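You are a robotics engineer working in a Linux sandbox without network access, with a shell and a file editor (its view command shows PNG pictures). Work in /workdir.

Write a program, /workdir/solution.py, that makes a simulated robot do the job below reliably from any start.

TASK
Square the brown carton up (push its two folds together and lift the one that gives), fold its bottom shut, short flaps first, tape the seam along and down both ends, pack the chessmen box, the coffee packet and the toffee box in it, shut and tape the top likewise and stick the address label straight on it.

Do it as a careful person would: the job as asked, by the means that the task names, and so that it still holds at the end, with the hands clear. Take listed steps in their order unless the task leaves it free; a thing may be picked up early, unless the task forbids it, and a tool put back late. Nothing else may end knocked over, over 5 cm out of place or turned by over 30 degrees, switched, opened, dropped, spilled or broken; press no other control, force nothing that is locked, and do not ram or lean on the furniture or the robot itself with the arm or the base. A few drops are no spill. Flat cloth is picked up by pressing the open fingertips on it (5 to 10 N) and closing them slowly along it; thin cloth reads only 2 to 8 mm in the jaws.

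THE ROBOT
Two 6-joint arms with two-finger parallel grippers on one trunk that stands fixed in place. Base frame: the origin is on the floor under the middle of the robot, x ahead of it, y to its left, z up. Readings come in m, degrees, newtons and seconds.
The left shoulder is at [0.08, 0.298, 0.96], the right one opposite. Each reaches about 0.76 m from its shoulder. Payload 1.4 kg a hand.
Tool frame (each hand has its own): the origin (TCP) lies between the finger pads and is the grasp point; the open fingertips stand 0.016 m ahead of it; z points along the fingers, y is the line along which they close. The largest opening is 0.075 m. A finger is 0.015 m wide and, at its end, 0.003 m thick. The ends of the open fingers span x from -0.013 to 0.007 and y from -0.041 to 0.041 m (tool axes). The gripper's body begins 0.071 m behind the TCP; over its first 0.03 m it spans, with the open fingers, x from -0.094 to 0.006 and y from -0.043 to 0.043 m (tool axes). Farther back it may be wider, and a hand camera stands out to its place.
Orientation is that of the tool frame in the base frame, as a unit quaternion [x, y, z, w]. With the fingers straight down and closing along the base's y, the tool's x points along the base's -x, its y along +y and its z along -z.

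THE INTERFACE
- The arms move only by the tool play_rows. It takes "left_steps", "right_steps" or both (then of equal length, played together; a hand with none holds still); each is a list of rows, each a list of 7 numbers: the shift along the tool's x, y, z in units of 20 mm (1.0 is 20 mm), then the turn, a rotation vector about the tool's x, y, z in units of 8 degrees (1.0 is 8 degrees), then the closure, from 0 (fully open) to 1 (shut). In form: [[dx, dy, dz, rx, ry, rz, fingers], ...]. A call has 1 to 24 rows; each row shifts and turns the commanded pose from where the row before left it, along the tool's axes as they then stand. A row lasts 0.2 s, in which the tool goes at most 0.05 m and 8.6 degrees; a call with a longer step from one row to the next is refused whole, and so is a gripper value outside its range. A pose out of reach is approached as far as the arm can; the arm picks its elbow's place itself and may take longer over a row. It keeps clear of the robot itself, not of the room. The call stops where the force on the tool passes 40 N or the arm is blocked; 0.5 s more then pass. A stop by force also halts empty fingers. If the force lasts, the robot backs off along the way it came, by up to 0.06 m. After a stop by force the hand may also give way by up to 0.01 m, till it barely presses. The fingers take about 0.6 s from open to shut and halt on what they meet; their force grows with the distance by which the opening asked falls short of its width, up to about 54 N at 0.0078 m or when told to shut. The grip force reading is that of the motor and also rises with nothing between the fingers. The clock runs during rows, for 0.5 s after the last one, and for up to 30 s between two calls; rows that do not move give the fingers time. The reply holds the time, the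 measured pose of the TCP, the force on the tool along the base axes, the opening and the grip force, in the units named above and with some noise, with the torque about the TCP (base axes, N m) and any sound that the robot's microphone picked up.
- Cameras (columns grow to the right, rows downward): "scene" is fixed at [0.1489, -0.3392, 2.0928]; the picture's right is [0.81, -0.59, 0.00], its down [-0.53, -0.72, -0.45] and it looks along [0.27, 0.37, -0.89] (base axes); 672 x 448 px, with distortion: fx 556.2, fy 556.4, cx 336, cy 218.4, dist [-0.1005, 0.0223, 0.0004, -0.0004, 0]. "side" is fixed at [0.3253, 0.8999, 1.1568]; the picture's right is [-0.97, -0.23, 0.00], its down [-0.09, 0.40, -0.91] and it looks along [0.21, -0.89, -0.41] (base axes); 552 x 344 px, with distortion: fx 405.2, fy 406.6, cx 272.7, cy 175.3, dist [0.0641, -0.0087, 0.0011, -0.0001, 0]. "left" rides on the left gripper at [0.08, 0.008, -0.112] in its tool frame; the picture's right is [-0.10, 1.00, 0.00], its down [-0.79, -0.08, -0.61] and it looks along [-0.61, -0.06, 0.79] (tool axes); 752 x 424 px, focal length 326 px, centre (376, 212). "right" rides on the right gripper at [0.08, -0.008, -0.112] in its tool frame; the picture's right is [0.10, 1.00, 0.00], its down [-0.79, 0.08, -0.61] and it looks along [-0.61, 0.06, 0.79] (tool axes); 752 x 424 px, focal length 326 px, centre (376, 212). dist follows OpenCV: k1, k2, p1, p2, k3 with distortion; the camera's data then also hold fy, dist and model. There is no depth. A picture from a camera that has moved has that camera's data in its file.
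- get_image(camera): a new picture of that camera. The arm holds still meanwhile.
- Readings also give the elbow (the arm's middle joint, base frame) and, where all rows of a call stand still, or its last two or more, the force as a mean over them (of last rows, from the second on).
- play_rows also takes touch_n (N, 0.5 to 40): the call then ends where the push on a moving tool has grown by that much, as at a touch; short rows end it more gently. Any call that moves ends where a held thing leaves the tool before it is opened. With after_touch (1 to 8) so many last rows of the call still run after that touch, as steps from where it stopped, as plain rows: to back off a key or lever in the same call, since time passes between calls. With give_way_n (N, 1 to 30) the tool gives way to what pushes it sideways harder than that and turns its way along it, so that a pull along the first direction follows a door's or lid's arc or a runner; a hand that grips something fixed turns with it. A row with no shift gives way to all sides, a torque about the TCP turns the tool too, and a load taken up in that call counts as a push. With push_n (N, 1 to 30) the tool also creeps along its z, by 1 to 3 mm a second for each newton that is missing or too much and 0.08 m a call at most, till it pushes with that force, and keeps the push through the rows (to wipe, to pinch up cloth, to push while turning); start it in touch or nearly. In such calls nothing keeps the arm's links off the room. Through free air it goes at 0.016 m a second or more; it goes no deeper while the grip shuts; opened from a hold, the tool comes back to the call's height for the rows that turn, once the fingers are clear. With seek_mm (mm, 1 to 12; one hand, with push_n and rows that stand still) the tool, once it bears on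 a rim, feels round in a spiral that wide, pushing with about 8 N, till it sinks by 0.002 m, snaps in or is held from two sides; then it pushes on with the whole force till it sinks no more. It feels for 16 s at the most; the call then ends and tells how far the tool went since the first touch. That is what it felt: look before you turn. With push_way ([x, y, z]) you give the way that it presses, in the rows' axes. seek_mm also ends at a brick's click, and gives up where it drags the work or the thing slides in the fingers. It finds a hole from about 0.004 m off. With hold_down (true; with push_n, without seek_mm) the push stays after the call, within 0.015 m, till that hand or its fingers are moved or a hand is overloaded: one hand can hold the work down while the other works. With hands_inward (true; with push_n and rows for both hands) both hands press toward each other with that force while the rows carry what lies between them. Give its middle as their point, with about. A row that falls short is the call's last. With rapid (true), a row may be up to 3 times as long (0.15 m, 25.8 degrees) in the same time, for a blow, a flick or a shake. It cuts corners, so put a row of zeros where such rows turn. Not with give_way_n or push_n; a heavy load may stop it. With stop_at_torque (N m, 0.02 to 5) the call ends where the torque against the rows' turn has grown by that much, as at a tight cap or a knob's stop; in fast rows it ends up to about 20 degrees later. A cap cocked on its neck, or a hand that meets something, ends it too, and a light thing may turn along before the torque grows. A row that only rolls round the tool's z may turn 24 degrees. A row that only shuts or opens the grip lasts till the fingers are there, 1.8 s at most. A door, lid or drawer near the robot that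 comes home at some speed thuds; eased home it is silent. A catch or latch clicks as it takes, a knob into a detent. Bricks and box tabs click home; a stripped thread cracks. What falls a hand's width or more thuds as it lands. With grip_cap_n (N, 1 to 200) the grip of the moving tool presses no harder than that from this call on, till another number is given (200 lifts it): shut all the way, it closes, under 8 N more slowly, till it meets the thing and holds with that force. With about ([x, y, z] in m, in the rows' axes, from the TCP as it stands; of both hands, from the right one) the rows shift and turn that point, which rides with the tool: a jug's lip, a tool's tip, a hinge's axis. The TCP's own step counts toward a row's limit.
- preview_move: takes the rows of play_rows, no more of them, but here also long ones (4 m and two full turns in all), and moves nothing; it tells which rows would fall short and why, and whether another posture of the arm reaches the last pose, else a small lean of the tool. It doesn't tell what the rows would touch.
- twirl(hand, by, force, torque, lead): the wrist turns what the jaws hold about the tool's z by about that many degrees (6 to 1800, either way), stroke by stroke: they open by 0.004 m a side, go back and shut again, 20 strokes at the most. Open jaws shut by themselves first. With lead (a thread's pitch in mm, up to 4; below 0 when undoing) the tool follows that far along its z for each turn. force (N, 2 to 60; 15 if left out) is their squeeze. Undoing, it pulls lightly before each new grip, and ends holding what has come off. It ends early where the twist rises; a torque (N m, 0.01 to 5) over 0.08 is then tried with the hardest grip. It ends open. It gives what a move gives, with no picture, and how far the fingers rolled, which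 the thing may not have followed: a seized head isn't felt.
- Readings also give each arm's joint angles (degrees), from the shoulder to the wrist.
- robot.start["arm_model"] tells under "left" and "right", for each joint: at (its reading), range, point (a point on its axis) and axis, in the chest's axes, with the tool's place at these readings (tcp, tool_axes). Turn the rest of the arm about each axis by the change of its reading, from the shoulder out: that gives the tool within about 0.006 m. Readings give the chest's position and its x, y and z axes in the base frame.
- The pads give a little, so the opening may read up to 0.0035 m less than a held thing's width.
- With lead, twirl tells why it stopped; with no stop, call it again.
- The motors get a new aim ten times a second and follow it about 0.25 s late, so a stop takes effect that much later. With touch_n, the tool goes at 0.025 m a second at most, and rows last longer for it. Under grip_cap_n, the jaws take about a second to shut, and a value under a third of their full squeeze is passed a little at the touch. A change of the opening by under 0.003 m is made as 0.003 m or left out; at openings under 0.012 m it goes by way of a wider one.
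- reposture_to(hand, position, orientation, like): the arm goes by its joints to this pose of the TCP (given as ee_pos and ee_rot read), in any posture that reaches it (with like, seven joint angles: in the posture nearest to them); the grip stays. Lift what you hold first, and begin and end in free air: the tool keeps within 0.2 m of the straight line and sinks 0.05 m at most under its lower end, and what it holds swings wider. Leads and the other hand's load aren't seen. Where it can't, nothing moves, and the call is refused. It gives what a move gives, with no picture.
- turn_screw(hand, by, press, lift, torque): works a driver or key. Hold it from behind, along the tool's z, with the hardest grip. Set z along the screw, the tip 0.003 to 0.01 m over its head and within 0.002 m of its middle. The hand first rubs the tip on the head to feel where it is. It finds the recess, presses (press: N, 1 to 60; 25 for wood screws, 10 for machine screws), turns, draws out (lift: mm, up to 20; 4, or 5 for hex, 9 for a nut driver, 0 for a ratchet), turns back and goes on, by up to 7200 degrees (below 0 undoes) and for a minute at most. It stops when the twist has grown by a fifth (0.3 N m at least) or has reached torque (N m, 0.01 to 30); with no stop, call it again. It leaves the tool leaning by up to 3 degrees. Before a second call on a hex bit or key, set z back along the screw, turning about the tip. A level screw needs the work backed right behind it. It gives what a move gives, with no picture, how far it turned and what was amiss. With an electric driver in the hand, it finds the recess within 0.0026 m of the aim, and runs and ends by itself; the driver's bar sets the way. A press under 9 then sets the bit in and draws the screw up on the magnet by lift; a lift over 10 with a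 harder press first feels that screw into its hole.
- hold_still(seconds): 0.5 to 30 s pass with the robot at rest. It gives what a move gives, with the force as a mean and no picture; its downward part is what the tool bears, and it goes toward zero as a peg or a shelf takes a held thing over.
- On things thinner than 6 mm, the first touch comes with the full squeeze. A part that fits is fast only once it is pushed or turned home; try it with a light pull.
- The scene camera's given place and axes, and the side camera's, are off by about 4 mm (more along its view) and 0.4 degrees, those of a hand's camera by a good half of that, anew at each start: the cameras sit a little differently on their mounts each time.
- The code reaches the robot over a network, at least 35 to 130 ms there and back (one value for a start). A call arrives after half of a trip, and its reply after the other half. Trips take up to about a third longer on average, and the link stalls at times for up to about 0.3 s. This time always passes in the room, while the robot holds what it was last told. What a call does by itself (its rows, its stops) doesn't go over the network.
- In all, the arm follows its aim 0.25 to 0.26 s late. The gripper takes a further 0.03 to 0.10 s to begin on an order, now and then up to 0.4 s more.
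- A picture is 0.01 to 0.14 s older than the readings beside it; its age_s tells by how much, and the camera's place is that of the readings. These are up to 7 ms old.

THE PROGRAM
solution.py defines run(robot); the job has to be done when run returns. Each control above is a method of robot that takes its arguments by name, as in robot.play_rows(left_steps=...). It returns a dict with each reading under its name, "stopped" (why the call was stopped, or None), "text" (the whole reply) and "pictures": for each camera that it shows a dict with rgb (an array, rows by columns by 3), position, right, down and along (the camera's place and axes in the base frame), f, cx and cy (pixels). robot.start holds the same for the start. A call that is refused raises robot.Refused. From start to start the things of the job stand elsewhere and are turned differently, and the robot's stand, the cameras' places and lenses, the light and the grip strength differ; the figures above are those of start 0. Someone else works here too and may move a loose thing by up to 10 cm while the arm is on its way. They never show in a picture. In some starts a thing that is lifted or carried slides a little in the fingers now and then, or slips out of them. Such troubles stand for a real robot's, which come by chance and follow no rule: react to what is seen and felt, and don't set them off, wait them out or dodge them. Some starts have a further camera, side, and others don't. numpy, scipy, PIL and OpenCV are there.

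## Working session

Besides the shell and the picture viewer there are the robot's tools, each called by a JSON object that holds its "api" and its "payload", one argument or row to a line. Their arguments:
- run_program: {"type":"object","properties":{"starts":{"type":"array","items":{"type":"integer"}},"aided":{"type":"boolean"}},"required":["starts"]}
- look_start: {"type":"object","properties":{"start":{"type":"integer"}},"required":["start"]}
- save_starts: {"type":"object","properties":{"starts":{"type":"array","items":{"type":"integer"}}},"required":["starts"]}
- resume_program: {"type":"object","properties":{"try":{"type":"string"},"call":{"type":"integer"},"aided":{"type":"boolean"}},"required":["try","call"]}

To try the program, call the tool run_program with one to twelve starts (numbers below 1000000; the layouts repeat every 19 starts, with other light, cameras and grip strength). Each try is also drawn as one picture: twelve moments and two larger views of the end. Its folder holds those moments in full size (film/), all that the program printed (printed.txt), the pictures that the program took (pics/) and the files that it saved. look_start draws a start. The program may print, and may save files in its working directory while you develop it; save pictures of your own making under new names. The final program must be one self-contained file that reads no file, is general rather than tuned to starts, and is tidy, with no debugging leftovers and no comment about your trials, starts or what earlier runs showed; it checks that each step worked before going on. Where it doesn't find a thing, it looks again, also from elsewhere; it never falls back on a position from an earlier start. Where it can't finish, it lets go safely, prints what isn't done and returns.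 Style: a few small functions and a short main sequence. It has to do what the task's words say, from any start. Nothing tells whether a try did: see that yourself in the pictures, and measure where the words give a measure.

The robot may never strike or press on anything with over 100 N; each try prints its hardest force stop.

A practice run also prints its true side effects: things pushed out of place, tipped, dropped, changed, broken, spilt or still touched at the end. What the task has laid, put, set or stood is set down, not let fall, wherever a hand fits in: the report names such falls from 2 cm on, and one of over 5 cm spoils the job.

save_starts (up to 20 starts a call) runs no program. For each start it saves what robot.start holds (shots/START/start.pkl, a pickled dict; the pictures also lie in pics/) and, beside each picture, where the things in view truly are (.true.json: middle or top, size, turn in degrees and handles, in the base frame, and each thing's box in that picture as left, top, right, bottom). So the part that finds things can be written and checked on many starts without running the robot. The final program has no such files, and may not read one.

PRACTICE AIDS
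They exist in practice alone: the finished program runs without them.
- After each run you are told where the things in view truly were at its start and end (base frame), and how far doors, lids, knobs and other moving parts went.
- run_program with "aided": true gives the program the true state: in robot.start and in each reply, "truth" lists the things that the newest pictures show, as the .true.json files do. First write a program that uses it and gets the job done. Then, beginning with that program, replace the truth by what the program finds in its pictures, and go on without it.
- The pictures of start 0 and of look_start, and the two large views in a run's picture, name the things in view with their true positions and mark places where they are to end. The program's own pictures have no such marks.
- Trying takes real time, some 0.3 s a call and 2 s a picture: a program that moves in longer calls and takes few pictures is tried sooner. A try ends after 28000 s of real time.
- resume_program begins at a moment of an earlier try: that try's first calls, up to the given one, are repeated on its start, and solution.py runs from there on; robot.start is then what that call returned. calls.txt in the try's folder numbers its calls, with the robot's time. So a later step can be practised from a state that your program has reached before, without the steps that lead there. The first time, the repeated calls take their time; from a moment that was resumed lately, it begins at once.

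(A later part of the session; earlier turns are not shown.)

```bash
cd /workdir; cat src/27_look.py src/30_hand.py src/35_square.py
```

```text
def viewpoint(target, azimuth, slant, distance, roll=0):
    """The tool's pose from which its camera sees the target beyond the fingertips."""
    return back(pose(target, leaning(azimuth, slant) @ turn(Z, roll)), distance) @ inv(pose((0.08, 0, -0.112), aim((-0.36, 0, 0.93), X)))


REST = {"left": viewpoint((0.44, 0.15, 0.8), -60, 52, 0.46, 15), "right": viewpoint((0.44, 0.15, 0.8), 72, 58, 0.6, -20)}


def rest(b, room, *hands):
    for hand in hands:
        b.closure[hand] = 0
        room.travel(hand, REST[hand], rest=1)


def look(b):
    return [View(b, camera) for camera in b.mount]


def look_around(b, room, hand, target, count):
    """Pictures of a place by one hand, from postures that differ as much as they can."""
    arm, clearance, rng = b.arm[hand], room.gauge(hand, gap=0.075), np.random.default_rng(1)
    postures, views = [], []
    for azimuth, slant, roll, distance in rng.uniform((-180, 5, -180, 0.3), (180, 50, 180, 0.45), (1500, 4)):
        q, margin = arm.solve(viewpoint(target, azimuth, slant, distance, roll))
        if margin > 10 and abs(q[4] - 90) < 60 and clearance(q) > 0.05:
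            postures.append(q)
    visited = [np.mean(postures, axis=0)] if postures else []
    for _ in postures[:count]:
        visited.append(max(postures, key=lambda q: np.linalg.norm((q - visited) / np.std(postures, axis=0).clip(1), axis=1).min()))
        room.travel(hand, arm.chain(visited[-1])[0], keep=0.04, rest=1)
        views.append(View(b, hand))
    return views


def calibrate(b, views, *things):
    """Find the joints' offsets and the arms' and cameras' true seats from pictures of flat things, and with them those things."""
    cameras = list(b.mount)
    seats = [[0.002, 0.002, 0.003] + [0.25] * 3 if c in HANDS else [0.004, 0.004, 0.008] + [0.4] * 3 for c in cameras]
    spread = np.ravel([[0.6, 0.5, 0.5, 2.5, 2.5, 2.5], [0.01, 0.004, 0.004, 0.35, 0.35, 0.01]] * 2 + seats + [thing.spread()[:6] for thing in things])

    def placed(x):
        return [thing.moved(thing.pose @ nudge(d)) for thing, d in zip(things, x.reshape(-1, 6)[-len(things):])]

    def model(x):
        x = x.reshape(-1, 6)
        b.arm["left"].adjust(*x[:2])
        b.arm["right"].adjust(*x[2:4])
        b.mount = dict(zip(cameras, x[4:]))
        return [at(eye, boxes) for boxes, eye in product([thing.boxes() for thing in placed(x)], [inv(view.eye()) for view in views])]

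    x, met = fit(views * len(things), [v.score(thing.colour) for thing in things for v in views], model, spread, (0.05, 0.04, 0.025, 0.015, 0.008, 0.005, 0.003, 0.003))
    for view in views:
        view.place()
    b.goal = {h: Step(b.tool(h)) for h in HANDS}
    print("calibrated", round(met, 2), *np.round(x.reshape(-1, 6)[:4] * ([[1] * 6, [1e3] * 3 + [1] * 3] * 2), 1))  # dbg
    require(met > 0.5, "the pictures don't agree")
    return placed(x)


def find_table(views):
    places = cells((0, 0.7), (-0.8, 1), TABLE)
    grey = np.ma.masked_invalid(fuse(views, [v.score("grey") for v in views], places))
    near = (grey[4:] - grey[:-4])[:90, 80:290].mean(1).argmax() + 2
    rise = (grey[:, 4:] - grey[:, :-4])[near + 5:].mean(0)
    right, left = places[0, [rise[:95].argmax() + 2, rise[280:].argmin() + 282], 1]
    return Thing(np.eye(4), block((places[near, 0, 0], 1), (right, left), (0.5, TABLE)))


def cloud(views):
    """Points of printed detail that two hand cameras' pictures agree on."""
    marks, points = [], []
    for view in views:
        mask = view.cover([block((0.5, 1), (-0.2, 0.55), (TABLE, 1.02))]) & ~view.hidden
        keys, looks = cv2.SIFT_create(700, contrastThreshold=0.02).detectAndCompute(np.uint8(np.clip(170 * view.rgb.mean(2), 0, 255)), np.uint8(mask))
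        if view.camera in HANDS and len(keys) > 1:
            marks.append((view.pose[:3, 3], np.c_[(cv2.KeyPoint_convert(keys) - view.centre) / view.focal, np.ones(len(keys))] @ view.pose[:3, :3].T, looks))
    for (p, rays_p, looks_p), (q, rays_q, looks_q) in combinations(marks, 2):
        for first, second in cv2.BFMatcher().knnMatch(looks_p, looks_q, 2):
            if first.distance < 0.8 * second.distance:
                u, v = unit(rays_p[first.queryIdx]), unit(rays_q[first.trainIdx])
                s, t = np.linalg.lstsq(np.c_[u, -v], q - p, rcond=None)[0]
                if u @ v < 0.98 and np.linalg.norm(p + s * u - q - t * v) < 0.003:
                    points.append(p + s * u)
    return np.reshape(points, (-1, 3))


def find_leaflet(views):
    points = cloud(views)
    points = points[distances(points, np.array([block((0.5, 1.1), (-0.25, 0.6), (TABLE + 0.05, 1.02))]))[:, 0] < 0]
    require(len(points) > 10, "the leaflet isn't found")
    planes = [(np.abs((points - p) @ turn(Z, yaw) @ turn(Y, 28) @ X) < 0.005, yaw) for p in points[::1 + len(points) // 100] for yaw in range(-25, 26)]
    on, yaw = max(planes, key=lambda plane: plane[0].sum())
    x, y, z = (points[on] @ turn(Z, yaw)).T
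    right, left = np.sort(y)[[1, -2]]
    foot = turn(Z, yaw) @ (np.median(x - (z - TABLE) * np.tan(np.radians(28))), (right + left) / 2, TABLE)
    half = max(0.215, 0.39 - (left - right) / 2)
    return Thing(pose(foot, turn(Z, yaw)), block((0, 0.03), (-half, half), (0, 0.3)) @ turn(Y, -28))


def refine(views, scores, thing, spread):
    """The share of a thing's outline that is met once it is fitted to the pictures, and the fitted thing."""
    def model(x):
        boxes = thing.varied(x).boxes()[:thing.coloured]
        return [view.local(boxes) for view in views]

    x, met = fit(views, scores, model, spread, (0.02, 0.012, 0.006, 0.004))
    return met, thing.varied(x)


def locate(room, name, views, guesses, roam=0.14):
    """Bring a thing's pose up to date if these pictures show it within so far of one of the guesses."""
    others = [thing for other, thing in room.things.items() if other not in (name, "table", "leaflet") and (name, other) != ("label", "feeder")]
    middle = guesses[0].pose[:3, 3]
    scores = [v.score(guesses[0].colour, [box for t in others if v.local(t.pose[:3, 3])[2] < v.local(middle)[2] or {t.colour, guesses[0].colour} == {"brown", "wood"} for box in t.boxes()]) for v in views]
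    low, high = room.things["table"].parts[0, [0, 7], :2]
    area = np.c_[np.maximum(middle[:2] - roam, low + 0.04), np.minimum(middle[:2] + roam, high - 0.04)]
    taken = [box for thing in (*others, room.things["leaflet"]) for box in thing.solid()]
    found = [refine(views, scores, guess, guess.spread()) for guess in guesses]
    for guess in guesses * 2:
        if max(met for met, _ in found) < 0.65:
            guess = search(views, scores, guess, area, range(-90, 90, 9) if name in GOODS else range(-54, 55, 6), np.array(taken))
            found.append(refine(views, scores, guess, guess.spread()))
            taken.append(guess.pose[:3, 3] + (CUBE - 0.5) * (0.03, 0.03, 0.3) * (len(guesses) == 1) + 1e-4 * CUBE)
    met, thing = max(found, key=lambda f: f[0])
    report(room, name, thing, met, len(found))  # dbg
    if met > 0.33:
        room.things[name] = room.seen[name] = thing
        if name == "label":
            room.things["feeder"] = Thing(thing.pose, FEEDER)
    return met > 0.33


def find(b, room, name, *guesses):
    """Look for a thing where it was or may be now; failing that, look for it from elsewhere with the free hands."""
    guesses, views = list(guesses) or [room.things[name]], look(b)
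    if not locate(room, name, views, guesses):
        for hand in HANDS:
            if b.closure[hand] < 1 and not b.goal[hand].wrench.any():
                views += look_around(b, room, hand, guesses[0].pose[:3, 3], 2)
                rest(b, room, hand)
        require(locate(room, name, views + look(b), guesses, roam=1), f"the {name} isn't found")
    return room.things[name]


def postures(room):
    """How the carton may be by now: as intended, as last seen, or with its walls or long flaps sprung back."""
    c, seen = room.things["carton"], room.seen["carton"]
    sprung = [Carton(c.pose, c.angle, c.under, c.over * (0.55, 1, 0.55, 1))] * bool(c.over[2] > 70)
    return [c, seen, *sprung] + [c.varied(change * np.eye(11)[6]) for change in (-25, -50, -70) if seen.angle < 78]


def survey(b, room):
    """Calibrate the arms and find everything on the table."""
    room.things = {"unseen": Thing(np.eye(4), [block((0.1, 1), (-0.7, 0.9), (0.5, 0.82)), block((0.57, 1), (-0.2, 0.55), (0.5, 1.02))])}
    rest(b, room, *sorted(HANDS, key=lambda h: -b.tool(h)[2, 3]))
    views = look(b)
    carton = search(views, [v.score("brown") for v in views], MODELS["carton"], ((0.15, 0.75), (-0.4, 0.6)), range(-60, 61, 6))
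    for hand in HANDS:
        views += look_around(b, room, hand, carton.pose[:3, 3], 7) + [View(b, "scene")]
        rest(b, room, hand)
    room.seen["carton"], = calibrate(b, views, carton)
    room.things = dict(room.seen, table=find_table(views), leaflet=find_leaflet(views))
    for name in ("gun", "label", *GOODS):
        guess = MODELS[name].moved(pose(carton.pose[:3, 3] * (1, 1, 0)) @ MODELS[name].pose)
        if not locate(room, name, views, [guess], roam=1):
            find(b, room, name, guess)
    for hand in HANDS:
        views += look_around(b, room, hand, room.things["label"].pose[:3, 3], 3)
        rest(b, room, hand)
    room.things["carton"], room.things["label"] = calibrate(b, views, room.things["carton"], room.things["label"])


def grid(xs, ys, yaws):
    """Poses on the floor's plan; x and y are in centimetres."""
    turns = [turn(Z, yaw) for yaw in yaws]
    return [pose((x / 100, y / 100, 0), R) for x, y, R in product(xs, ys, turns)]


def effort(A, B):
    """A handicap for going from one pose to another."""
    return 3 * np.linalg.norm((A - B)[:2, 3]) + 0.25 * np.linalg.norm((A - B)[:3, :3])


def set_on(thing, T, lift=0.0):
    """The thing in this pose, but at the height where it rests on the table."""
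    return thing.moved(up(T, TABLE + lift - thing.moved(T).boxes()[..., 2].min()))


def footprint(T, *spans):
    """A place on the table, as rectangles around a pose."""
    return Thing(up(T, TABLE - T[2, 3]), [block(x, y, (0, 0.15)) for x, y in spans])


def confirm(b, room, name, views=None):
    """Make sure, with the hand close by, that a thing is still where it was."""
    before = room.things[name]
    require(locate(room, name, views or look(b), [before]), f"the {name} is out of sight")
    require(effort(before.pose, room.things[name].pose) < 0.1, f"the {name} has moved")
    return room.things[name]


def clamp(b, hand, width, force=200):
    b.grip(hand, 1, 6, grip_cap_n=force)
    require(0.85 * width - 0.002 < b.opening(hand) < width + 0.006, f"the {hand} hand has no proper grip")
    b.clamped[hand] = b.opening(hand)


def let_go(b, room, hand, gap):
    room.held.pop(hand, None)
    b.load[hand] = (0, Z)
    b.grip(hand, max(0, 1 - gap / 0.075), 3)


def pick(b, room, hand, name, grip):
    """Take the gun or a good from above and lift it a little."""
    weight, force = (2, 16) if name in GOODS else (3, 200)
    b.closure[hand] = 0 if name in GOODS else 0.3
    room.travel(hand, up(room.things[name].pose @ grip, 0.055), keep=0.02, rest=1)
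    thing = confirm(b, room, name)
    b.move(**{hand: [up(thing.pose @ grip, 0.05), thing.pose @ grip]}, speed=0.07)
    clamp(b, hand, thing.size[1], force)
    check(b, room, "gripped")
    room.homes.setdefault(name, thing.pose)
    room.held[hand], b.load[hand] = (name, grip), (weight, at(inv(grip), thing.parts.mean((0, 1))))
    b.move(**{hand: up(thing.pose @ grip, 0.025)}, speed=0.08)


def put(b, room, hand, T):
    name, grip = room.held[hand]
    thing = set_on(room.things[name], T)
    room.travel(hand, up(thing.pose @ grip, 0.025), keep=0.015, speed=0.15)
    b.move(**{hand: thing.pose @ grip}, speed=0.05)
    check(b, room, "put")
    room.things[name] = thing
    let_go(b, room, hand, thing.size[1] + 0.03)
    b.move(**{hand: up(thing.pose @ grip, 0.055)}, speed=0.1)


def from_above(grip, *poses):
    return [up(T @ grip, z) for T in poses for z in (0.055, 0)]


def pressers(hand, points):
    """Options for pressing on these points with the edge of the shut fingers."""
    side = 1 if hand == "left" else -1
    for azimuth, tilt, facing in product(range(-30, 121, 15), (25, 40, 52, 62), (1, -1)):
        R = turn(Z, -side * azimuth) @ turn(Y, -tilt) @ turn(Z, 90 * facing) @ DOWN
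        way = [tip(p, R, (0, -0.003 * facing, TIP)) for p in points]
        yield {hand: way + [back(way[0], 0.03), back(way[-1], 0.03)]}, tilt / 150 + abs(azimuth - 75) / 300, way


def drag(b, room, name, goal, spots, force):
    """Slide a thing toward the goal by fingertips on these spots of it, pressed down with this force."""
    thing, ways = room.things[name], {}
    poses = [blend(thing.pose, goal, s) for s in np.linspace(0, 1, 5)]
    for hand, spot in spots.items():
        ways[hand] = require(room.choose(pressers(hand, [at(T, spot) for T in poses]), ("fingers", name), gap=0), f"the {name} is out of reach")
        b.closure[hand] = 1
        room.travel(hand, back(ways[hand][0], 0.03), keep=0.02, rest=1)
    confirm(b, room, name)
    room.things[name] = thing.moved(goal)
    b.move(**{h: [w[0], Step(w[0], -force * Z)] + [Step(B, force * (0.5 * unit((B - A)[:3, 3] + 1e-4 * Z) - Z)) for A, B in zip(w, w[1:])]
              for h, w in ways.items()}, speed=0.06)
    check(b, room, "dragged")
    b.move(**{h: [w[-1], back(w[-1], 0.03)] for h, w in ways.items()}, speed=0.08, rest=1)
    find(b, room, name, *(thing.moved(T) for T in poses[::-1]))
    rest(b, room, *spots)


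def left_fold(flat):
    """The frame on the table at the middle of the lying carton's left fold, with y to the left."""
    return flat.wall(0) @ pose((-LONG / 2, -CARD, 0), aim(Y, -Z))


def at_folds(flat, angle, shift=0.0, force=0.0, away=0.0, height=0.0):
    """The left and the right fingertip on the folds when the carton has opened to this angle."""
    F, a, y = left_fold(flat), np.radians(angle), -shift * ramp(angle, flat.angle + 18, 100)
    across = np.array([0, LONG + WIDE * np.cos(a), -WIDE * np.sin(a)])
    left = tip((0, y + 0.002 + away, 0.01 * ramp(angle, 8, 30) + height), turn(X, -30) @ DOWN, (0, -0.003, TIP))
    right = tip((0, y - away, height - 0.003) - across, turn(X, 30) @ DOWN, (0, -0.0375, TIP))
    push = force * F[:3, :3] @ unit(across)
    return Step(F @ left, -push - 3 * Z * (force > 0 and angle < 6)), Step(F @ right, push, (0, -0.0375, TIP))


def on_top(tube, angle, force=0.0, roll=1.0):
    """The right fingertip on the lying tube's upper wall, which it shears to this angle."""
    a, R = np.radians(angle), leaning(45 * ramp(roll, 0.2, 1), 32 + 18 * roll, 12 - 17 * ramp(roll, 0, 0.5))
    T = tip((0, 0.065 - LONG - WIDE * np.cos(a), WIDE * np.sin(a) + 2 * CARD), R, (0.007, 0.0375, TIP))
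    return Step(left_fold(tube) @ T, -force * Z, (0, 0.0375, TIP))


def squared(flat, shift):
    return Carton(left_fold(flat) @ pose((0, -shift - LONG / 2, WIDE / 2 + CARD), LYING))


def squaring_place(room, skip=()):
    """Where the flat carton should lie, how far it goes to the right while it opens, and the space that all this takes."""
    flat, options = room.things["carton"], []
    goals = [flat.pose] + [T @ pose(flat.pose[2, 3] * Z, LYING) for T in grid(range(36, 51, 2), range(2, 35, 2), range(-10, 31, 8))]
    for shift in (0.03, 0.08, 0.12, 0.16, 0.2):
        tube = squared(flat, shift)
        left, right = zip(at_folds(flat, flat.angle, away=0.012), at_folds(flat, 100, shift))
        ways = dict(left=[s.T for s in left], right=[s.T for s in (*right, *(on_top(tube, a, 0, ramp(a, 102, 135)) for a in (100, 112, 124, 135)))] + scoop(tube))
        for T in goals:
            D = T @ inv(flat.pose)
            options.append(({h: D @ w for h, w in ways.items()}, 0.3 * effort(T, flat.pose) + 0.45 * (T is not flat.pose) + 1.5 * abs(shift - 0.08), (T, shift)))

    def space(T, shift):
        fingers = at(T, [block((-0.24, 0.24), (0, 0.02), (-0.03, 0.03))])
        return Thing(np.eye(4), [flat.moved(blend(flat.pose, T, s)).solid() for s in (0.25, 0.5, 0.75, 1)] + [squared(flat.moved(T), shift).solid(), fingers])

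    least = min(0.005, room.spare(flat, ("carton", *skip), 0.07) - 0.004)
    T, shift = require(room.choose(options, ("carton", "fingers", *skip), 0.075, lambda option: room.spare(space(*option), ("carton", *skip), 0.07) > least),
                       "there is no room to square the carton")
    return T, shift, space(T, shift)


def open_up(b, room, shift):
    """Push the flat carton's folds together and lift the right one, which gives."""
    b.closure.update(left=1, right=0)
    flat = room.things["carton"]
    for hand, step in zip(HANDS, at_folds(flat, flat.angle, away=0.012, height=0.025)):
        room.travel(hand, step.T, rest=1)
    flat = confirm(b, room, "carton")
    b.pair([at_folds(flat, flat.angle, 0, *how) for how in ((0, 0.012, 0.02), (0, 0.012, 0.001), (0, 0, 0.001), (8, 0, 0))], speed=0.04)
    check(b, room, "pushed")
    room.things["carton"] = squared(flat, shift)
    room.homes["carton"] = room.things["carton"].pose
    for stage in (((6, 8), (7, 17)), ((12, 12), (16, 9), (20, 8), (30, 6), (40, 4), (50, 4)), [(a, 4) for a in range(60, 101, 10)]):
        b.pair([at_folds(flat, max(angle, flat.angle), shift, force if angle > flat.angle else 4) for angle, force in stage], speed=0.07)
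        check(b, room, stage[-1])


def overbend(b, room):
    """Shear the open tube well past square and hold it there, so that it springs back to square."""
    tube, left = room.things["carton"], b.goal["left"].T
    b.move(left=pose(-0.002 * tube.pose[:3, 0]) @ left, right=on_top(tube, 100, roll=0), speed=0.06)
    b.move(right=on_top(tube, 102, 8, 0))
    check(b, room, "on top")
    b.move(left=[back(left, 0.03), pose(-0.03 * tube.pose[:3, 0]) @ back(left, 0.07)])
    rest(b, room, "left")
    b.move(right=[on_top(tube, a, 8, (a - 102) / 33) for a in range(105, 136, 5)], speed=0.08)
    check(b, room, "over")
    b.wait(20)
    room.things["carton"] = tube
    b.move(right=[on_top(tube, a, 3) for a in range(135, 89, -5)] + [up(on_top(tube, 90).T, 0.04)], speed=0.08)


def square(b, room):
    for _ in range(4):
        T, shift, _ = squaring_place(room)
        if T is room.things["carton"].pose:
            open_up(b, room, shift)
            overbend(b, room)
            rest(b, room, "right")
            return require(abs(find(b, room, "carton", *postures(room)).angle - 90) < 12, "the carton doesn't stay square")
        drag(b, room, "carton", T, dict(left=(-0.13, 0.006, 0), right=(0.13, 0.006, 0)), 5)
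    raise Trouble("the flat carton doesn't slide into place")
```

```bash
cd /workdir; cat src/40_handle.py src/45_fold.py src/50_tape.py
```

```text
HOLD = on_flap(-0.03, 0.055, -52, -1)
TILT = 24


def low_way(carton, goal, lift):
    """Poses of the carton on a way to the goal that just clears the table."""
    return [set_on(carton, blend(carton.pose, goal, s), lift).pose for s in np.linspace(0, 1, 9)]


def hold(b, room, hand="right", side=0, grip=HOLD):
    """Take the carton by an open flap."""
    b.closure[hand] = 0.4
    room.travel(hand, back(room.things["carton"].flap(side) @ grip, 0.06), keep=0.02, rest=1)
    T = confirm(b, room, "carton").flap(side) @ grip
    b.move(**{hand: [back(T, 0.05), T]}, speed=0.08)
    clamp(b, hand, CARD)
    check(b, room, "held")


def release(b, room, hand):
    let_go(b, room, hand, 0.035)
    b.move(**{hand: back(b.goal[hand].T, 0.06)}, rest=1)
    return find(b, room, "carton")


def bring(b, room, place):
    """Slide the open carton to a pose by one of its flaps."""
    for _ in range(4):
        carton = room.things["carton"] = room.things["carton"].renamed(place[:3, :3])
        goal, options = set_on(carton, place).pose, []
        if effort(goal, carton.pose) < 0.065:
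            return
        for share, hand, side, skew, facing in product((1, 0.5, 0.25), HANDS, range(4), (52, 30, 10, -15), (-1, 1)):
            T, grip = blend(carton.pose, goal, share), on_flap(0.03 * facing * (1 - side % 2), 0.055, skew * facing, facing)
            poses = [back(c.flap(side) @ grip, d) for c in (carton, carton.moved(T)) for d in (0.06, 0)]
            options.append(({hand: poses}, 2 * (1 - share) + side % 2 / 3 + abs(skew - 45) / 200, (hand, side, grip, T)))
        hand, side, grip, T = require(room.choose(options, ("carton",), 0.045), "no flap of the carton is within reach")
        print("  bring", hand, side, carton, "->", T[:2, 3].round(3), room.ease)  # dbg
        rest(b, room, HANDS[hand == "left"])
        hold(b, room, hand, side, grip)
        room.things["carton"] = room.things["carton"].moved(T)
        end = room.things["carton"].flap(side) @ grip
        b.move(**{hand: pose(0.007 * unit((end - b.goal[hand].T)[:3, 3] * (1, 1, 0))) @ end}, speed=0.08)
        release(b, room, hand)
        rest(b, room, hand)


def scoop(lying):
    """The right hand's poses before and on the upper flap of the lying carton."""
    T = lying.flap(2, 0) @ pose(0.065 * Z) @ spun(X, TILT) @ pose(-0.065 * Z) @ HOLD
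    return [back(T, 0.06), T]


def stand(b, room):
    """Lift the lying carton by its upper flap and stand it on its far end."""
    if room.things["carton"].stands():
        return
    if not room.choose([({"right": scoop(room.things["carton"])}, 0, True)], ("carton",), 0.05, least=0.1):
        bring(b, room, room.homes["carton"])
    b.closure["right"] = 0.35
    room.travel("right", scoop(room.things["carton"])[0], keep=0.015, rest=1)
    carton = confirm(b, room, "carton")
    edge = carton.flap(0, under=True) @ pose((0, -CARD, FLAP * (carton.under[0] < 45)))
    tipped = [edge @ spun(X, t) @ inv(edge) @ carton.pose for t in np.linspace(0, TILT, 4)]
    grip, goal = inv(carton.pose) @ carton.flap(2, 0) @ HOLD, set_on(carton, room.places["work"].pose @ spun(Z, 180))
    b.move(right=scoop(carton), speed=0.06)
    b.grip("right", 0.8, 2)
    b.move(right=[tip(at(T @ grip, TIP * Z), b.goal["right"].T[:3, :3]) for T in tipped], speed=0.08)
    clamp(b, "right", CARD)
    room.things["carton"] = goal.renamed(room.places["work"].pose[:3, :3])
    b.move(right=[T @ grip for T in low_way(carton.moved(tipped[-1]), goal.pose, 0.02)], speed=0.1, spin=25)
    b.move(right=goal.pose @ grip, speed=0.04)
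    check(b, room, "stood")
    release(b, room, "right")
    room.places.pop("flat", None)


def at_ends(T, force=0.0, away=0.0):
    """The left and the right fingertip on the end walls of a carton in this pose."""
    axle, end = np.array([0, 0.035, -0.008]), (LONG / 2 + CARD + 0.002 + away) * X
    pivot = aim(Z, T[:3, 0]) @ turn(X, 40 * T[2, 2] - 15) @ leaning(0, 51) @ turn(Z, -35 * T[2, 2])
    return Step(T @ tip(axle + end, leaning(-90, 70, -26)), -force * T[:3, 0]), Step(tip(at(T, axle - end), pivot), force * T[:3, 0])


def lay(b, room):
    """Take the standing carton between both hands and roll it onto its side: the left one drives, the right one is the pivot."""
    if not room.things["carton"].stands():
        return
    bring(b, room, room.places["work"].pose)
    b.closure.update(left=1, right=1)
    for hand, step in zip(HANDS, at_ends(room.things["carton"].pose, away=0.025)):
        room.travel(hand, step.T, keep=0.02, rest=1)
    carton = confirm(b, room, "carton")
    goal = set_on(carton, room.places["lying"].pose @ spun(X, 90))
    b.pair([at_ends(carton.pose, away=0.02), at_ends(carton.pose), at_ends(carton.pose, 10)], speed=0.04)
    check(b, room, "squeezed")
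    room.things["carton"] = goal.renamed(LYING)
    room.homes["carton"] = room.things["carton"].pose
    b.pair([at_ends(T, 10) for T in low_way(carton, goal.pose, 0.03)], speed=0.1, spin=30)
    check(b, room, "turned")
    b.pair([at_ends(goal.pose, 10), at_ends(goal.pose), at_ends(goal.pose, away=0.025)], speed=0.04)
    rest(b, room, "left")
    find(b, room, "carton")


def pusher(carton, side, fold, along, R, finger=0.0, out=0.058):
    """A fingertip that pushes on the outside of a flap; R is in the carton's axes."""
    flap = carton.flap(side, fold)
    T = tip(at(flap, (along, -CARD - 0.003, out)), carton.pose[:3, :3] @ R, (0.002, finger, TIP - 0.002))
    return Step(T, (6, 4)[side % 2] * ramp(fold, -1, 10) * flap[:3, 1])


def on_far_flap(carton, fold):
    R = leaning(0, np.interp(fold, (0, 90, 160), (0, 15, 25)), np.interp(fold, (30, 90), (-28, -8)))
    return pusher(carton, 1, fold, np.interp(fold, (50, 90), (-0.04, -0.005)), R)


def on_left_flap(carton, fold):
    return pusher(carton, 2, fold, 0.075, leaning(-90, np.interp(fold, (-20, 20), (40, 50))))


def astride(carton, fold):
    """The right hand, open around its long flap, with the inner finger on the near short flap."""
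    return pusher(carton, 3, fold, 0.065, HOLD[:3, :3], out=0.05)


def holder(carton, along, aside=0.0):
    """The right hand's pose with a fingertip on each shut flap."""
    return carton.pose @ tip((along, aside, TOP), leaning(52, 57), (0.007, 0, TIP))


def fold_far(b, room):
    """The left hand starts the far short flap in its jaws and then creases it so far in that it stays level."""
    c = room.things["carton"]
    upright, aside = c.flap(0, 0) @ HOLD, c.flap(0, -12) @ HOLD
    if c.over[1] < 15:
        way = [c.flap(1, a) @ on_flap(-0.005, 0.053, 38, 1) for a in range(0, 51, 10)]
        b.closure["left"] = 0.3
        room.travel("left", back(way[0], 0.05), keep=0.02)
        b.move(left=way[0], speed=0.08)
        clamp(b, "left", CARD)
        b.move(left=way, right=[blend(upright, aside, s) for s in np.linspace(0, 1, 6)], spin=25)
        c.over[1] = 25
        b.move(left=way[3], right=upright)
        b.grip("left", 0.6, 2)
        b.move(left=back(way[3], 0.05), speed=0.1)
    b.closure["left"] = 1
    folds = np.linspace(0, 160 if c.under[0] < 45 else 150, 17)
    way = [on_far_flap(c, a) for a in folds]
    room.travel("left", way[0].T, keep=0.02)
    c.over[1] = 88
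    b.move(left=way, right=[blend(upright, aside, ramp(a, 80, 120)) for a in folds], speed=0.07)
    check(b, room, "flap 1")
    b.wait(10)
    b.move(left=[way[-3].T, way[-6].T, back(way[-7].T, 0.1)], right=[aside, upright], speed=0.1)


def fold_near(b, room):
    """The left hand creases the near short flap; the right one holds it down until the left long flap lies over it."""
    c = room.things["carton"]
    way = [pusher(c, 3, a, -0.025, leaning(-90, np.interp(a, (30, 90), (45, 27)), np.interp(a, (30, 90), (0, -20)))) for a in range(-20, 101, 10)]
    room.travel("left", up(way[0].T, 0.03), keep=0.02)
    c.over[3] = 55
    b.move(left=way, speed=0.07)
    check(b, room, "flap 3")
    b.move(left=back(way[-3].T, 0.1))
    way = [on_left_flap(c, a) for a in range(-20, 91, 10)]
    room.travel("left", way[0].T, keep=0.02)
    b.closure["right"] = 0.63
    b.move(right=c.flap(0, 0) @ pose(0.012 * Y) @ HOLD, speed=0.03)
    b.move(right=[up(astride(c, 20).T, 0.01), astride(c, 20).T, astride(c, 40).T] + [astride(c, a) for a in range(60, 101, 10)], speed=0.08)
    check(b, room, "astride")
    down, inward, c.over[2:] = astride(c, 100), c.pose[:3, 1], (50, 80)
    b.move(left=way, right=[Step(down.T, down.wrench[:3] - 0.7 * (s.wrench[:3] @ inward) * inward) for s in way], speed=0.07)
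    check(b, room, "flap 2")
    b.move(left=[s.T for s in way[:4:-1]], speed=0.1)


def fold_long(b, room):
    """The left hand presses its long flap down, the right one folds the other and then holds both."""
    c = room.things["carton"]
    way = [pusher(c, 2, a, -0.085, leaning(-95, 55)).T for a in range(30, 91, 15)]
    b.closure["left"] = 1
    room.travel("left", way[0], keep=0.01)
    c.over[1:] = 90
    b.move(left=way + [Step(way[-1], -15 * Z)], speed=0.1)
    check(b, room, "again")
    if c.over[0] < 15:
        way = [c.flap(0, a) @ on_flap(-0.055, 0.053, -58, -1) for a in range(0, 51, 10)]
        b.move(right=[c.flap(0, 0) @ pose(0.012 * Y * (b.closure["right"] < 1)) @ HOLD, way[0]], speed=0.08)
        clamp(b, "right", CARD)
        b.move(right=way, spin=25)
        c.over[0] = 26
        b.move(right=way[3])
        b.grip("right", 0.6, 2)
        b.move(right=pose(0.04 * c.flap(0, 30)[:3, 2]) @ way[3])
    way = [pusher(c, 0, a, np.interp(a, (40, 90), (0.06, 0.07)), leaning(np.interp(a, (20, 90), (25, 52)), 57), finger=-0.039) for a in range(0, 91, 15)]
    b.closure["right"] = 0
    room.travel("right", up(way[0].T, 0.03), keep=0.008)
    c.over[0] = 90
    b.move(right=way + [Step(holder(c, 0.04), -18 * Z)], speed=0.07)
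    b.move(left=back(b.goal["left"].T, 0.08))
    check(b, room, "shut")


def fold(b, room):
    """Fold the standing carton's upper end shut, short flaps first. The right hand stays on it."""
    if room.things["carton"].over.max() < 15:
        bring(b, room, room.places["work"].pose)
    if room.things["carton"].over[0] < 15:
        hold(b, room)
    if room.things["carton"].over[2] < 30:
        fold_far(b, room)
        fold_near(b, room)
    fold_long(b, room)


END = LONG / 2 + CARD + RADIUS
TAPING = gun_grip(10)


def roller(carton, grip, x, z, slope, force=(0, 0, 0)):
    """The gun's roller on the line of the seam, at a height over the shut flaps."""
    return Step(carton.pose @ gun_at((x, 0, z + TOP), X, slope) @ grip, carton.pose[:3, :3] @ force, at(inv(grip), ROLLER))


def sidestep(carton):
    """The right hand's way off the seam."""
    return [up(holder(carton, along, aside), z) for along, aside, z in ((0.04, 0, 0.008), (0.03, -0.05, 0.015), (-0.05, -0.125, 0.03))]


def move_gun(b, room, places, then=lambda T: [], fits=None):
    """The left hand lays the gun on one of these places, from where it can go on to the poses then(place)."""
    gun = room.things["gun"]
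    grips = [gun_grip(lean, -1) for lean in (35, 25, 45, 15, 5, -3)]
    options = [({"left": from_above(grip, T, gun.pose) + then(T)}, 0.2 * effort(T, gun.pose) + 0.05 * k, (grip, T)) for T in places for k, grip in enumerate(grips)]
    grip, T = require(room.choose(options, ("gun", "fingers"), 0.055, fits and (lambda option: fits(gun.moved(option[1])))), "the tape gun can't be moved")
    pick(b, room, "left", "gun", grip)
    put(b, room, "left", T)
    find(b, room, "gun")


def park_gun(b, room):
    """Lay the gun out of the carton's way and so that the left hand can take it for taping."""
    def clear(gun):
        return room.besides(**room.places).spare(gun, ("gun",), 0.09) / 0.08

    gun = room.things["gun"]
    if not room.choose([({"left": from_above(TAPING, gun.pose)}, 0, gun)], ("gun", "fingers"), 0.055, clear):
        places = [T @ MODELS["gun"].pose for T in grid(range(20, 45, 3), range(48, 79, 3), range(-70, 1, 10))]
        move_gun(b, room, places, partial(from_above, TAPING), clear)


def lead_roller(b, carton, grip, *way, speed=0.03, rest=0):
    """Draw the roller through these points and tell where it has got to."""
    b.move(left=[roller(carton, grip, *point) for point in way], speed=speed, rest=rest)
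    rolled(b, carton, grip)  # dbg
    return at(inv(carton.pose) @ b.tool("left") @ inv(grip), ROLLER) - TOP * Z


def tape_near_end(draw):
    """Roll up the near wall, lead the roller over the edge against the tape's pull and press it on the flaps."""
    draw((-END - 0.02, -0.043, 84), (-END, -0.043, 84), (-END, -0.043, 84, 6 * X), rest=3)
    draw((-END, -0.008, 84, 5.5 * X))
    draw((-END, -0.002, 84, 2 * X), (0.005 - END, RADIUS + 0.005, 80, X))
    x = -0.09
    for _ in range(6):
        lag = -0.09 - draw((x, RADIUS + 0.002, 75, 0.5 * X))[0]
        if lag < 0.005:
            return require(draw((x, RADIUS, 75, -12 * Z))[2] > -0.01, "the roller is off the carton")
        x += lag
    raise Trouble("the tape gun is stuck")


def tape_far_end(b, draw):
    """Keep the roller pressed down until it drops off the edge, roll down the wall and tilt the blade into the tape."""
    require(any(draw((x, RADIUS, 48, (0.5, 0, -7)))[2] < 0 for x in (0.13, 0.14, 0.15, 0.16)), "the roller doesn't pass the edge")
    wall = draw((END + 0.022, -0.005, 44), (END + 0.02, -0.027, 40), (END + 0.004, -0.027, 40), (END + 0.004, -0.027, 40, -5 * X), rest=1)[0]
    draw((wall - 0.001, -0.027, 40, -6 * X), (wall - 0.001, -0.035, 40, -6 * X))
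    whole = "snap" not in b.heard
    draw((wall - 0.001, -0.047, 40, -6 * X))
    b.heard = ""
    for slope in range(49, 66, 4):
        draw((wall - 0.001, -0.047, slope, -6 * X))
        if "snap" in b.heard:
            break
    draw((wall + 0.005, -0.047, slope), (END + 0.04, -0.04, 55))
    require("snap" in b.heard, "the tape isn't cut")
    require(whole, "the tape has torn")


def tape(b, room):
    """The left hand draws the gun up the near end, along the seam and down the far end; the right hand holds the carton."""
    pick(b, room, "left", "gun", TAPING)
    room.travel("left", roller(room.things["carton"], TAPING, -END - 0.025, -0.02, 84).T, keep=0.02, rest=1)
    c = confirm(b, room, "carton")
    draw = partial(lead_roller, b, c, TAPING)
    tape_near_end(draw)
    b.heard = ""
    b.move(right=sidestep(c), speed=0.1)
    draw((-0.02, RADIUS, 62, (0.5, 0, -12)), (0.09, RADIUS, 50, (0.5, 0, -12)), speed=0.04)
    require("rip" in b.heard, "no tape comes off the roll")
    b.move(right=[up(holder(c, -0.02), 0.03), holder(c, -0.02), Step(holder(c, -0.02), -18 * Z)], speed=0.1)
    draw((0.1, RADIUS, 48, (0.5, 0, -7)))
    tape_far_end(b, draw)
    b.move(right=[b.goal["right"].T, up(b.goal["right"].T, 0.04)])
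    rest(b, room, "right")
    require(find(b, room, "carton", *postures(room)).over.min() > 75, "the tape doesn't hold the flaps")
```

```bash
cd /workdir; cat src/55_goods.py src/60_label.py src/70_places.py src/80_main.py
```

```text
def brick_grip(good, azimuth, lean, along=0.0, tilt=0):
    """The tool's pose in a good's frame, with the jaws across its width."""
    return spun(Z, azimuth) @ pose((along, 0, good.size[2] / 2 - 0.006 - 0.00015 * max(lean, 0)), turn(X, tilt) @ leaning(0, lean))


def grips_on(room, name):
    """The hands and grips, with handicaps, that can take a good where it lies."""
    good = room.things[name]
    grips = [(hand, brick_grip(good, azimuth, lean, -end * (good.size[0] / 2 - 0.025), tilt), 0.4 * end + lean / 400 + abs(tilt) / 30)
             for hand, azimuth, lean, end, tilt in product(HANDS, (0, 180), range(0, 51, 10), (0, 1), (0, -10, 10))]
    grips = [g for g in grips if room.body.arm[g[0]].solve(good.pose @ g[1])[1] > 3]
    return [(hand, grip, cost) for hand, grip, cost in grips if room.choose([({hand: from_above(grip, good.pose)}, 0, True)], (name,), 0.075)]


def packing_grip(room, name, good):
    """Which way round the left hand can take a good with upright fingers, or None."""
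    return room.choose([({"left": from_above(brick_grip(good, a, -3, 0.008), good.pose)}, 0, a) for a in (0, 180)], (name,), 0.075, least=0.3)


def shift(b, room, name, places, wanted):
    """Put a good on one of these places where it is as wanted."""
    good = room.things[name]
    places = sorted((up(T, good.pose[2, 3]) for T in places), key=partial(effort, good.pose))
    places = islice((T for T in places if room.spare(good.moved(T), (name,), 0.015) > 0.03 and wanted(good.moved(T))), 60)
    grips = sorted(grips_on(room, name), key=lambda g: g[2])[:24]
    options = [({hand: from_above(grip, T, good.pose)}, cost + 0.2 * effort(T, good.pose), (hand, grip, T))
               for place in places for T in (place, place @ spun(Z, 180)) for hand, grip, cost in grips]
    hand, grip, T = require(room.choose(options, (name,), 0.075), f"there is no place for the {name}")
    pick(b, room, hand, name, grip)
    put(b, room, hand, T)
    find(b, room, name)
    rest(b, room, hand)


def fetch(b, room, name):
    """Draw a good that no hand can grip nearer, with a fingertip on its top."""
    good, options = room.things[name], []
    for T in (T @ good.pose for T in grid(range(-24, 0, 2), range(-16, 17, 2), [0])):
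        for hand, along in product(HANDS, (0, -0.025, 0.025)):
            spot = (along, 0, good.size[2] / 2)
            far = np.linalg.norm((at(good.pose, spot) - b.arm[hand].base)[:2])
            options.append((effort(T, good.pose) + 5 * max(far, 0.68) + 2 * abs(along), hand, spot, T))
    least = min(0.005, room.spare(good, (name,)) - 0.003)
    for _, hand, spot, T in sorted(options, key=lambda option: option[0]):
        if (room.spare(good.moved(T), (name,)) > 0.025 and all(room.spare(good.moved(blend(good.pose, T, s)), (name,)) > least for s in (0.25, 0.5, 0.75))
                and len(grips_on(room.besides(**{name: good.moved(T)}), name)) > 4
                and room.choose(pressers(hand, [at(good.pose, spot), at(T, spot)]), ("fingers", name), 0)):
            return drag(b, room, name, T, {hand: spot}, 5)
    raise Trouble(f"the {name} is out of reach")


def lowered(carton, good, across, floor):
    """The left hand's pose with a good inside the open carton."""
    R = turn(X, 180 * across - 0.7) @ turn(Y, -13 * ramp(floor, 0.09, 0.2))
    return carton.pose @ pose((-0.005, across, floor + good.size[2] / 2 + 0.18 * abs(across) - RIM[1]), R) @ brick_grip(good, 0, -3, 0.008)


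def stow(b, room, name):
    """Set a good down in the open carton: two side by side, the third on top of them."""
    good = room.things[name]
    across, floor = (0.032, -0.035, 0)[len(room.packed)], max(room.packed) if len(room.packed) == 2 else 0
    pick(b, room, "left", name, brick_grip(good, packing_grip(room, name, good), -3, 0.008))
    room.travel("left", lowered(room.things["carton"], good, 0, 0.21), keep=0.02, speed=0.15, rest=1)
    inside = partial(lowered, confirm(b, room, "carton"), good)
    b.move(left=[inside(0, 0.2), inside(0, 0.14), inside(0, 0.075), inside(across, 0.055)], speed=0.08)
    b.move(left=inside(across, floor), speed=0.05)
    check(b, room, "down")
    require(b.opening("left") > 0.03 and (b.tool("left") - b.goal["left"].T)[2, 3] < 0.012, f"the {name} isn't down in the carton")
    let_go(b, room, "left", good.size[1] + 0.007)
    room.packed.append(room.things.pop(name).size[2])
    b.move(left=[inside(across, floor + 0.03), inside(0, floor + 0.05), inside(0, 0.18)], speed=0.08)


def gather(b, room):
    """Slide the open carton aside and draw the goods within reach."""
    bring(b, room, room.places["packing"].pose)
    for name in sorted((name for name in GOODS if name in room.things), key=lambda name: room.things[name].pose[0, 3]):
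        for _ in range(3):
            if len(grips_on(room, name)) < 2:
                fetch(b, room, name)


def pack(b, room, name):
    def handy(good):
        return packing_grip(room, name, good) is not None

    while name in room.things:
        gather(b, room)
        if not handy(room.things[name]):
            shift(b, room, name, grid(range(26, 55, 2), range(-6, 31, 2), range(0, 180, 20)), lambda good: handy(good) and handy(good.moved(pose((0.01, -0.01, 0)) @ good.pose)))
        require(handy(room.things[name]), f"the {name} doesn't lie where it was put")
        stow(b, room, name)


STUCK = pose((0, 0.028, TOP))


def pinch(T, azimuth, pitch, depth=0.015, gap=0.0):
    """The left hand with its lower finger under the free left corner of a label in the pose T."""
    corner = (0.011 * ramp(-azimuth, 55, 110) - 0.057, 0.038, 0)
    return T @ tip(corner, turn(Z, azimuth) @ turn(Y, pitch) @ aim(X, -Y), (-0.002, gap / 2, TIP - depth))


def wiper(T, azimuth, x, y=-0.012, z=0.0):
    return T @ STUCK @ tip((x, y, z), leaning(azimuth, 50), (0.007, 0, TIP))


def label_angles(room, least):
    """The left hand's azimuth and pitch on the label and the right hand's azimuth on the carton, or None."""
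    T, label = room.things["carton"].pose, room.things["label"].pose
    left = [({"left": [pinch(label, azimuth, pitch, depth, 0.024) for depth in (0.015, -0.02)] + [up(pinch(T @ STUCK, azimuth + error, 27), z) for z in (0.11, 0.04) for error in (-6, 6)]},
             abs(pitch - 42) / 100 + abs(azimuth + 85) / 100, (azimuth, pitch)) for azimuth, pitch in product(range(-115, -69, 5), (35, 42, 50))]
    right = [({"right": [wiper(T, azimuth, *p) for p in ((0.02, -0.08, 0.03), (0.025,), (-0.04, 0.012))]}, -azimuth / 400, (azimuth,)) for azimuth in range(30, 91, 10)]
    left, right = (room.choose(options, ("label", "feeder", *skip), 0.03, least=least) for options, skip in ((left, ()), (right, ["fingers"])))
    return left and right and left + right


def take_label(b, room, azimuth, pitch):
    b.closure["left"] = 0.6
    room.travel("right", pose((0.36, -0.46, 0.98), leaning(30, 20)))
    room.travel("left", pinch(room.things["label"].pose, azimuth, pitch, -0.02, 0.012), keep=0.015, rest=2)
    hand = partial(pinch, confirm(b, room, "label").pose, azimuth, pitch)
    b.move(left=[hand(-0.015, 0.012), hand(0.003, 0.012), hand(0.015, 0.022)], speed=0.03)
    b.closure["left"] = 1
    b.move(left=hand(0.015, 0.012), rest=1)
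    check(b, room, "pinched")
    b.move(left=up(hand(0.015, 0.012), 0.05), speed=0.06)
    room.held["left"] = ("label", pinch(np.eye(4), azimuth, 0))
    b.move(left=up(hand(-0.02, 0.012), 0.09), speed=0.08)


def landing(b, room):
    """See how the label hangs; returns the left hand's way that rolls it down about its lowest corner, straight on the carton."""
    H, views = b.tool("left"), look(b)
    fingers = at(room.held["left"][1], TIP * Z)
    guesses = [MODELS["label"].moved(H @ inv(room.held["left"][1]) @ pose(fingers, turn((1, 2, 0), droop)) @ pose(-fingers)) for droop in (5, 15, 25)]
    met, label = max((refine(views, [v.score("white") for v in views], guess, np.repeat([0.008, 10], 3)) for guess in guesses), key=lambda found: found[0])
    report(room, "label", label, met, 0)  # dbg
    print("   hangs", np.round(Rot.from_matrix((room.held["left"][1] @ inv(H) @ label.pose)[:3, :3]).as_rotvec(degrees=True)), (at(inv(label.pose) @ H, TIP * Z) - fingers).round(3))  # dbg
    if met <= 0.33 and locate(room, "label", views, [room.things["label"]]):
        let_go(b, room, "left", 0.03)
    require(met > 0.33, "the label isn't in the fingers")
    low, tilt = min(label.boxes()[0], key=lambda p: p[2]), pose(R=Rot.align_vectors([Z], [label.pose[:3, 2]])[0].as_matrix())
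    rolls = [pose(low) @ blend(np.eye(4), tilt, s) @ pose(-low) for s in np.linspace(0, 1, 6)]
    across = confirm(b, room, "carton", views).pose @ STUCK @ inv(rolls[-1] @ label.pose)
    return [across @ tip(at(roll @ H, TIP * Z), H[:3, :3]) for roll in rolls[:-1]]


def stick_label(b, room, wiping):
    """Lay the label down, hold it with the right fingertips while the left hand lets go, and wipe it flat."""
    room.travel("left", up(room.things["carton"].pose @ STUCK @ room.held["left"][1] @ spun(X, -27), 0.11), keep=0.05)
    b.closure["right"] = 0.6
    room.travel("right", viewpoint(at(room.things["carton"].pose @ STUCK, 0.04 * Z), 70, 55, 0.36), rest=2)
    way = landing(b, room)
    hand = partial(wiper, room.things["carton"].pose, wiping)
    room.travel("right", hand(0.02, -0.08, 0.03))
    b.move(left=[up(way[0], 0.015), *way], speed=0.03)
    check(b, room, "laid")
    b.move(right=[hand(0.025, z=0.02), hand(0.025), Step(hand(0.025), -8 * Z)], speed=0.06, rest=2)
    let_go(b, room, "left", 0.019)
    del room.things["label"]
    b.move(left=up(back(way[-1], 0.04), -0.01), speed=0.02)
    check(b, room, "out")
    rest(b, room, "left")
    b.move(right=[Step(hand(-0.04, 0.012), -8 * Z), hand(-0.04, 0.012), hand(-0.04, 0, 0.03)], speed=0.04)
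    rest(b, room, "right")
    check(b, room, "wiped")


def check_label(b, room):
    views, place = look(b), MODELS["label"].moved(room.things["carton"].pose @ STUCK)
    met, label = refine(views, [v.score("white") for v in views], place, place.spread())
    report(room, "label", label, met, 0)  # dbg
    print("   label off", np.round(apart(label.pose, place.pose), 3))  # dbg
    require(met > 0.5 and apart(label.pose, place.pose)[1] < 10, "the label isn't straight on the carton")


def address(b, room):
    """Stick the label on; first slide the carton to where the hands have room for that."""
    def good(carton):
        return room.spare(carton, ("carton",), 0.05) > 0.015 and label_angles(room.besides(carton=carton), 0.7)

    if "label" not in room.things:
        return check_label(b, room)
    for _ in range(3):
        if not room.held and not label_angles(room, 0.25):
            carton = room.things["carton"]
            goals = sorted((pose(carton.pose[:3, 3]) @ T for T in grid(range(-2, 9, 2), range(0, 17, 2), range(10, 51, 10))), key=partial(effort, carton.pose))
            goal = require(next(filter(good, map(carton.moved, goals)), None), "there is no room to stick the label on")
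            drag(b, room, "carton", goal.pose, dict(left=(0.06, 0.045, TOP), right=(-0.06, -0.045, TOP)), 10)
    azimuth, pitch, wiping = require(label_angles(room, 0.15), "the carton doesn't slide")
    print("label", azimuth, pitch, wiping)  # dbg
    if not room.held:
        take_label(b, room, azimuth, pitch)
    stick_label(b, room, wiping)
    check_label(b, room)


def reserve(room, name, ideal, spans, poses, skip, yaws=(0,), overhang=0.05):
    """Choose a place near the ideal one where this footprint has room and the hands reach these poses(place)."""
    ways = poses(np.eye(4))
    places = [pose(ideal[:3, 3]) @ T @ pose(R=ideal[:3, :3]) for T in grid(range(-5, 11), range(-7, 14), yaws)]
    options = [({h: T @ w for h, w in ways.items()}, 1.5 * effort(T, ideal), footprint(T, *spans)) for T in places]
    room.places[name] = require(room.choose(options, skip, 0.075, lambda place: room.spare(place, skip, overhang) > 0.01), f"there is no {name} place")
    print("place", name, room.places[name].pose[:2, 3], round(heading(room.places[name].pose)), room.ease)  # dbg
    return room.places[name].pose


def working_poses(T):
    ways = dict(left=[], right=[at_ends(set_on(Carton(T), T).pose, away=0.025)[1].T])
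    for c in (set_on(Carton(T), T), set_on(Carton(T, under=SHUT), T)):
        ways["left"] += [on_far_flap(c, 0).T, on_left_flap(c, -20).T, roller(c, TAPING, -END - 0.025, -0.02, 84).T, roller(c, TAPING, -0.1, RADIUS, 72).T, roller(c, TAPING, END + 0.04, -0.04, 55).T,
                         roller(c, TAPING, END + 0.012, RADIUS, 45).T]
        ways["right"] += [astride(c, 100).T, holder(c, -0.02), *sidestep(c)]
    return ways


def lying_poses(T):
    lying = set_on(Carton(T), T @ spun(X, 90))
    left, right = at_ends(lying.pose, away=0.025)
    return dict(left=[left.T], right=[right.T, *scoop(lying.renamed(turn(Z, -90) @ LYING))])


def packing_poses(T):
    c = set_on(Carton(T, under=SHUT), T)
    return dict(left=[lowered(c, GOODS["chessmen box"], *p) for p in ((0, 0.21), (0, 0.14), (0.032, 0), (-0.035, 0))], right=[c.flap(0) @ HOLD])


def plan_places(b, room):
    """Decide where the carton is squared, shut, laid on its side and packed."""
    loose = ("carton", "gun", *(name for name in GOODS if grips_on(room, name)))
    work = reserve(room, "work", pose((0.4, 0.13, 0), turn(Z, 48)), [((-0.12, 0.12), (-0.085, 0.085)), ((-0.175, 0.175), (-0.03, 0.03))], working_poses, loose, (0, -4))
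    reserve(room, "lying", pose(work[:3, 3] + (0.04, -0.02, -TABLE), turn(Z, 103)), [((-0.14, 0.14), (-0.07, 0.13))], lying_poses, loose, (-6, 0, 6, 12), 0.1)
    reserve(room, "packing", pose((-0.02, 0.13, -TABLE)) @ work, [((-0.12, 0.12), (-0.085, 0.085))], packing_poses, loose, overhang=0.07)
    T, shift, room.places["flat"] = squaring_place(room, loose)
    print("flat", T[:2, 3], round(heading(T) + 90), shift, T is room.things["carton"].pose, room.ease)  # dbg


def make_room(b, room):
    """Clear the carton's places, and move goods from where it would later stand in the way of the hands."""
    def aside(good, margin=0.025):
        later = room.besides(**{"carton": set_on(Carton(np.eye(4), under=SHUT), room.places["packing"].pose), name: good})
        return min(between(good, place.solid()) for place in room.places.values()) > margin and len(grips_on(later, name)) > 1

    park_gun(b, room)
    for name in GOODS:
        if name in room.things and grips_on(room, name) and not aside(room.things[name], 0.005):
            shift(b, room, name, grid(range(24, 65, 4), range(-44, 77, 4), range(0, 180, 30)), aside)


def free_hands(b, room):
    """Stop pressing, put back what is carried, let go of the carton and draw the hands back. Only the label stays in hand."""
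    b.move(**{hand: b.goal[hand].T for hand in HANDS})
    for hand in HANDS:
        if hand in room.held and hand in b.clamped and b.opening(hand) > 0.01:
            put(b, room, hand, room.things[room.held[hand][0]].pose)
        elif hand in b.clamped or b.closure[hand] == 1 and b.opening(hand) > 0.001:
            let_go(b, room, hand, b.opening(hand) + 0.03)
            b.move(**{hand: back(b.goal[hand].T, 0.04)}, speed=0.08)
    rest(b, room, *(hand for hand in HANDS if hand not in room.held))


def review(b, room):
    """See where everything is now."""
    views = look(b)
    for name in [name for name in room.things if name in MODELS and not room.held]:
        guesses = postures(room) if name == "carton" else [room.things[name]]
        if not locate(room, name, views, guesses) and name == "carton":
            find(b, room, name, *guesses)


def with_room(*steps):
    def step(b, room):
        for part in (make_room, *steps):
            part(b, room)
    return step


def put_gun_back(b, room):
    if effort(room.things["gun"].pose, room.homes["gun"]) > 0.08:
        move_gun(b, room, [room.homes["gun"]])
        rest(b, room, "left")


STEPS = [("find the things", survey), ("plan the work", plan_places), ("square the carton", with_room(square)), ("stand it up", with_room(stand)),
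         ("shut and tape the bottom", with_room(fold, tape)), ("lay the carton on its side", with_room(lay)), ("stand it on its bottom", with_room(stand)),
         *((f"pack the {name}", partial(pack, name=name)) for name in GOODS),
         ("shut and tape the top", with_room(fold, tape)), ("stick the label on", address), ("put the tape gun back", put_gun_back)]


def attempt(b, room, step):
    """Do a step from free hands and a fresh look; if something goes wrong, begin it again."""
    for _ in range(5):
        try:
            if room.places:
                free_hands(b, room)
                review(b, room)
            step(b, room)
            return True
        except (Trouble, b.robot.Refused) as trouble:
            print("Trouble:", trouble)
            troubled(b, room)  # dbg
    return False


def work(b, room, first=0, last=99):
    for k, (text, step) in list(enumerate(STEPS))[first:last + 1]:
        mark(b, room, k, text)
        if not attempt(b, room, step):
            print("Not done:", "; ".join(text for text, _ in STEPS[k:]))
            return attempt(b, room, free_hands)


def run(robot):
    b = Body(robot)
    work(b, Room(b))
```

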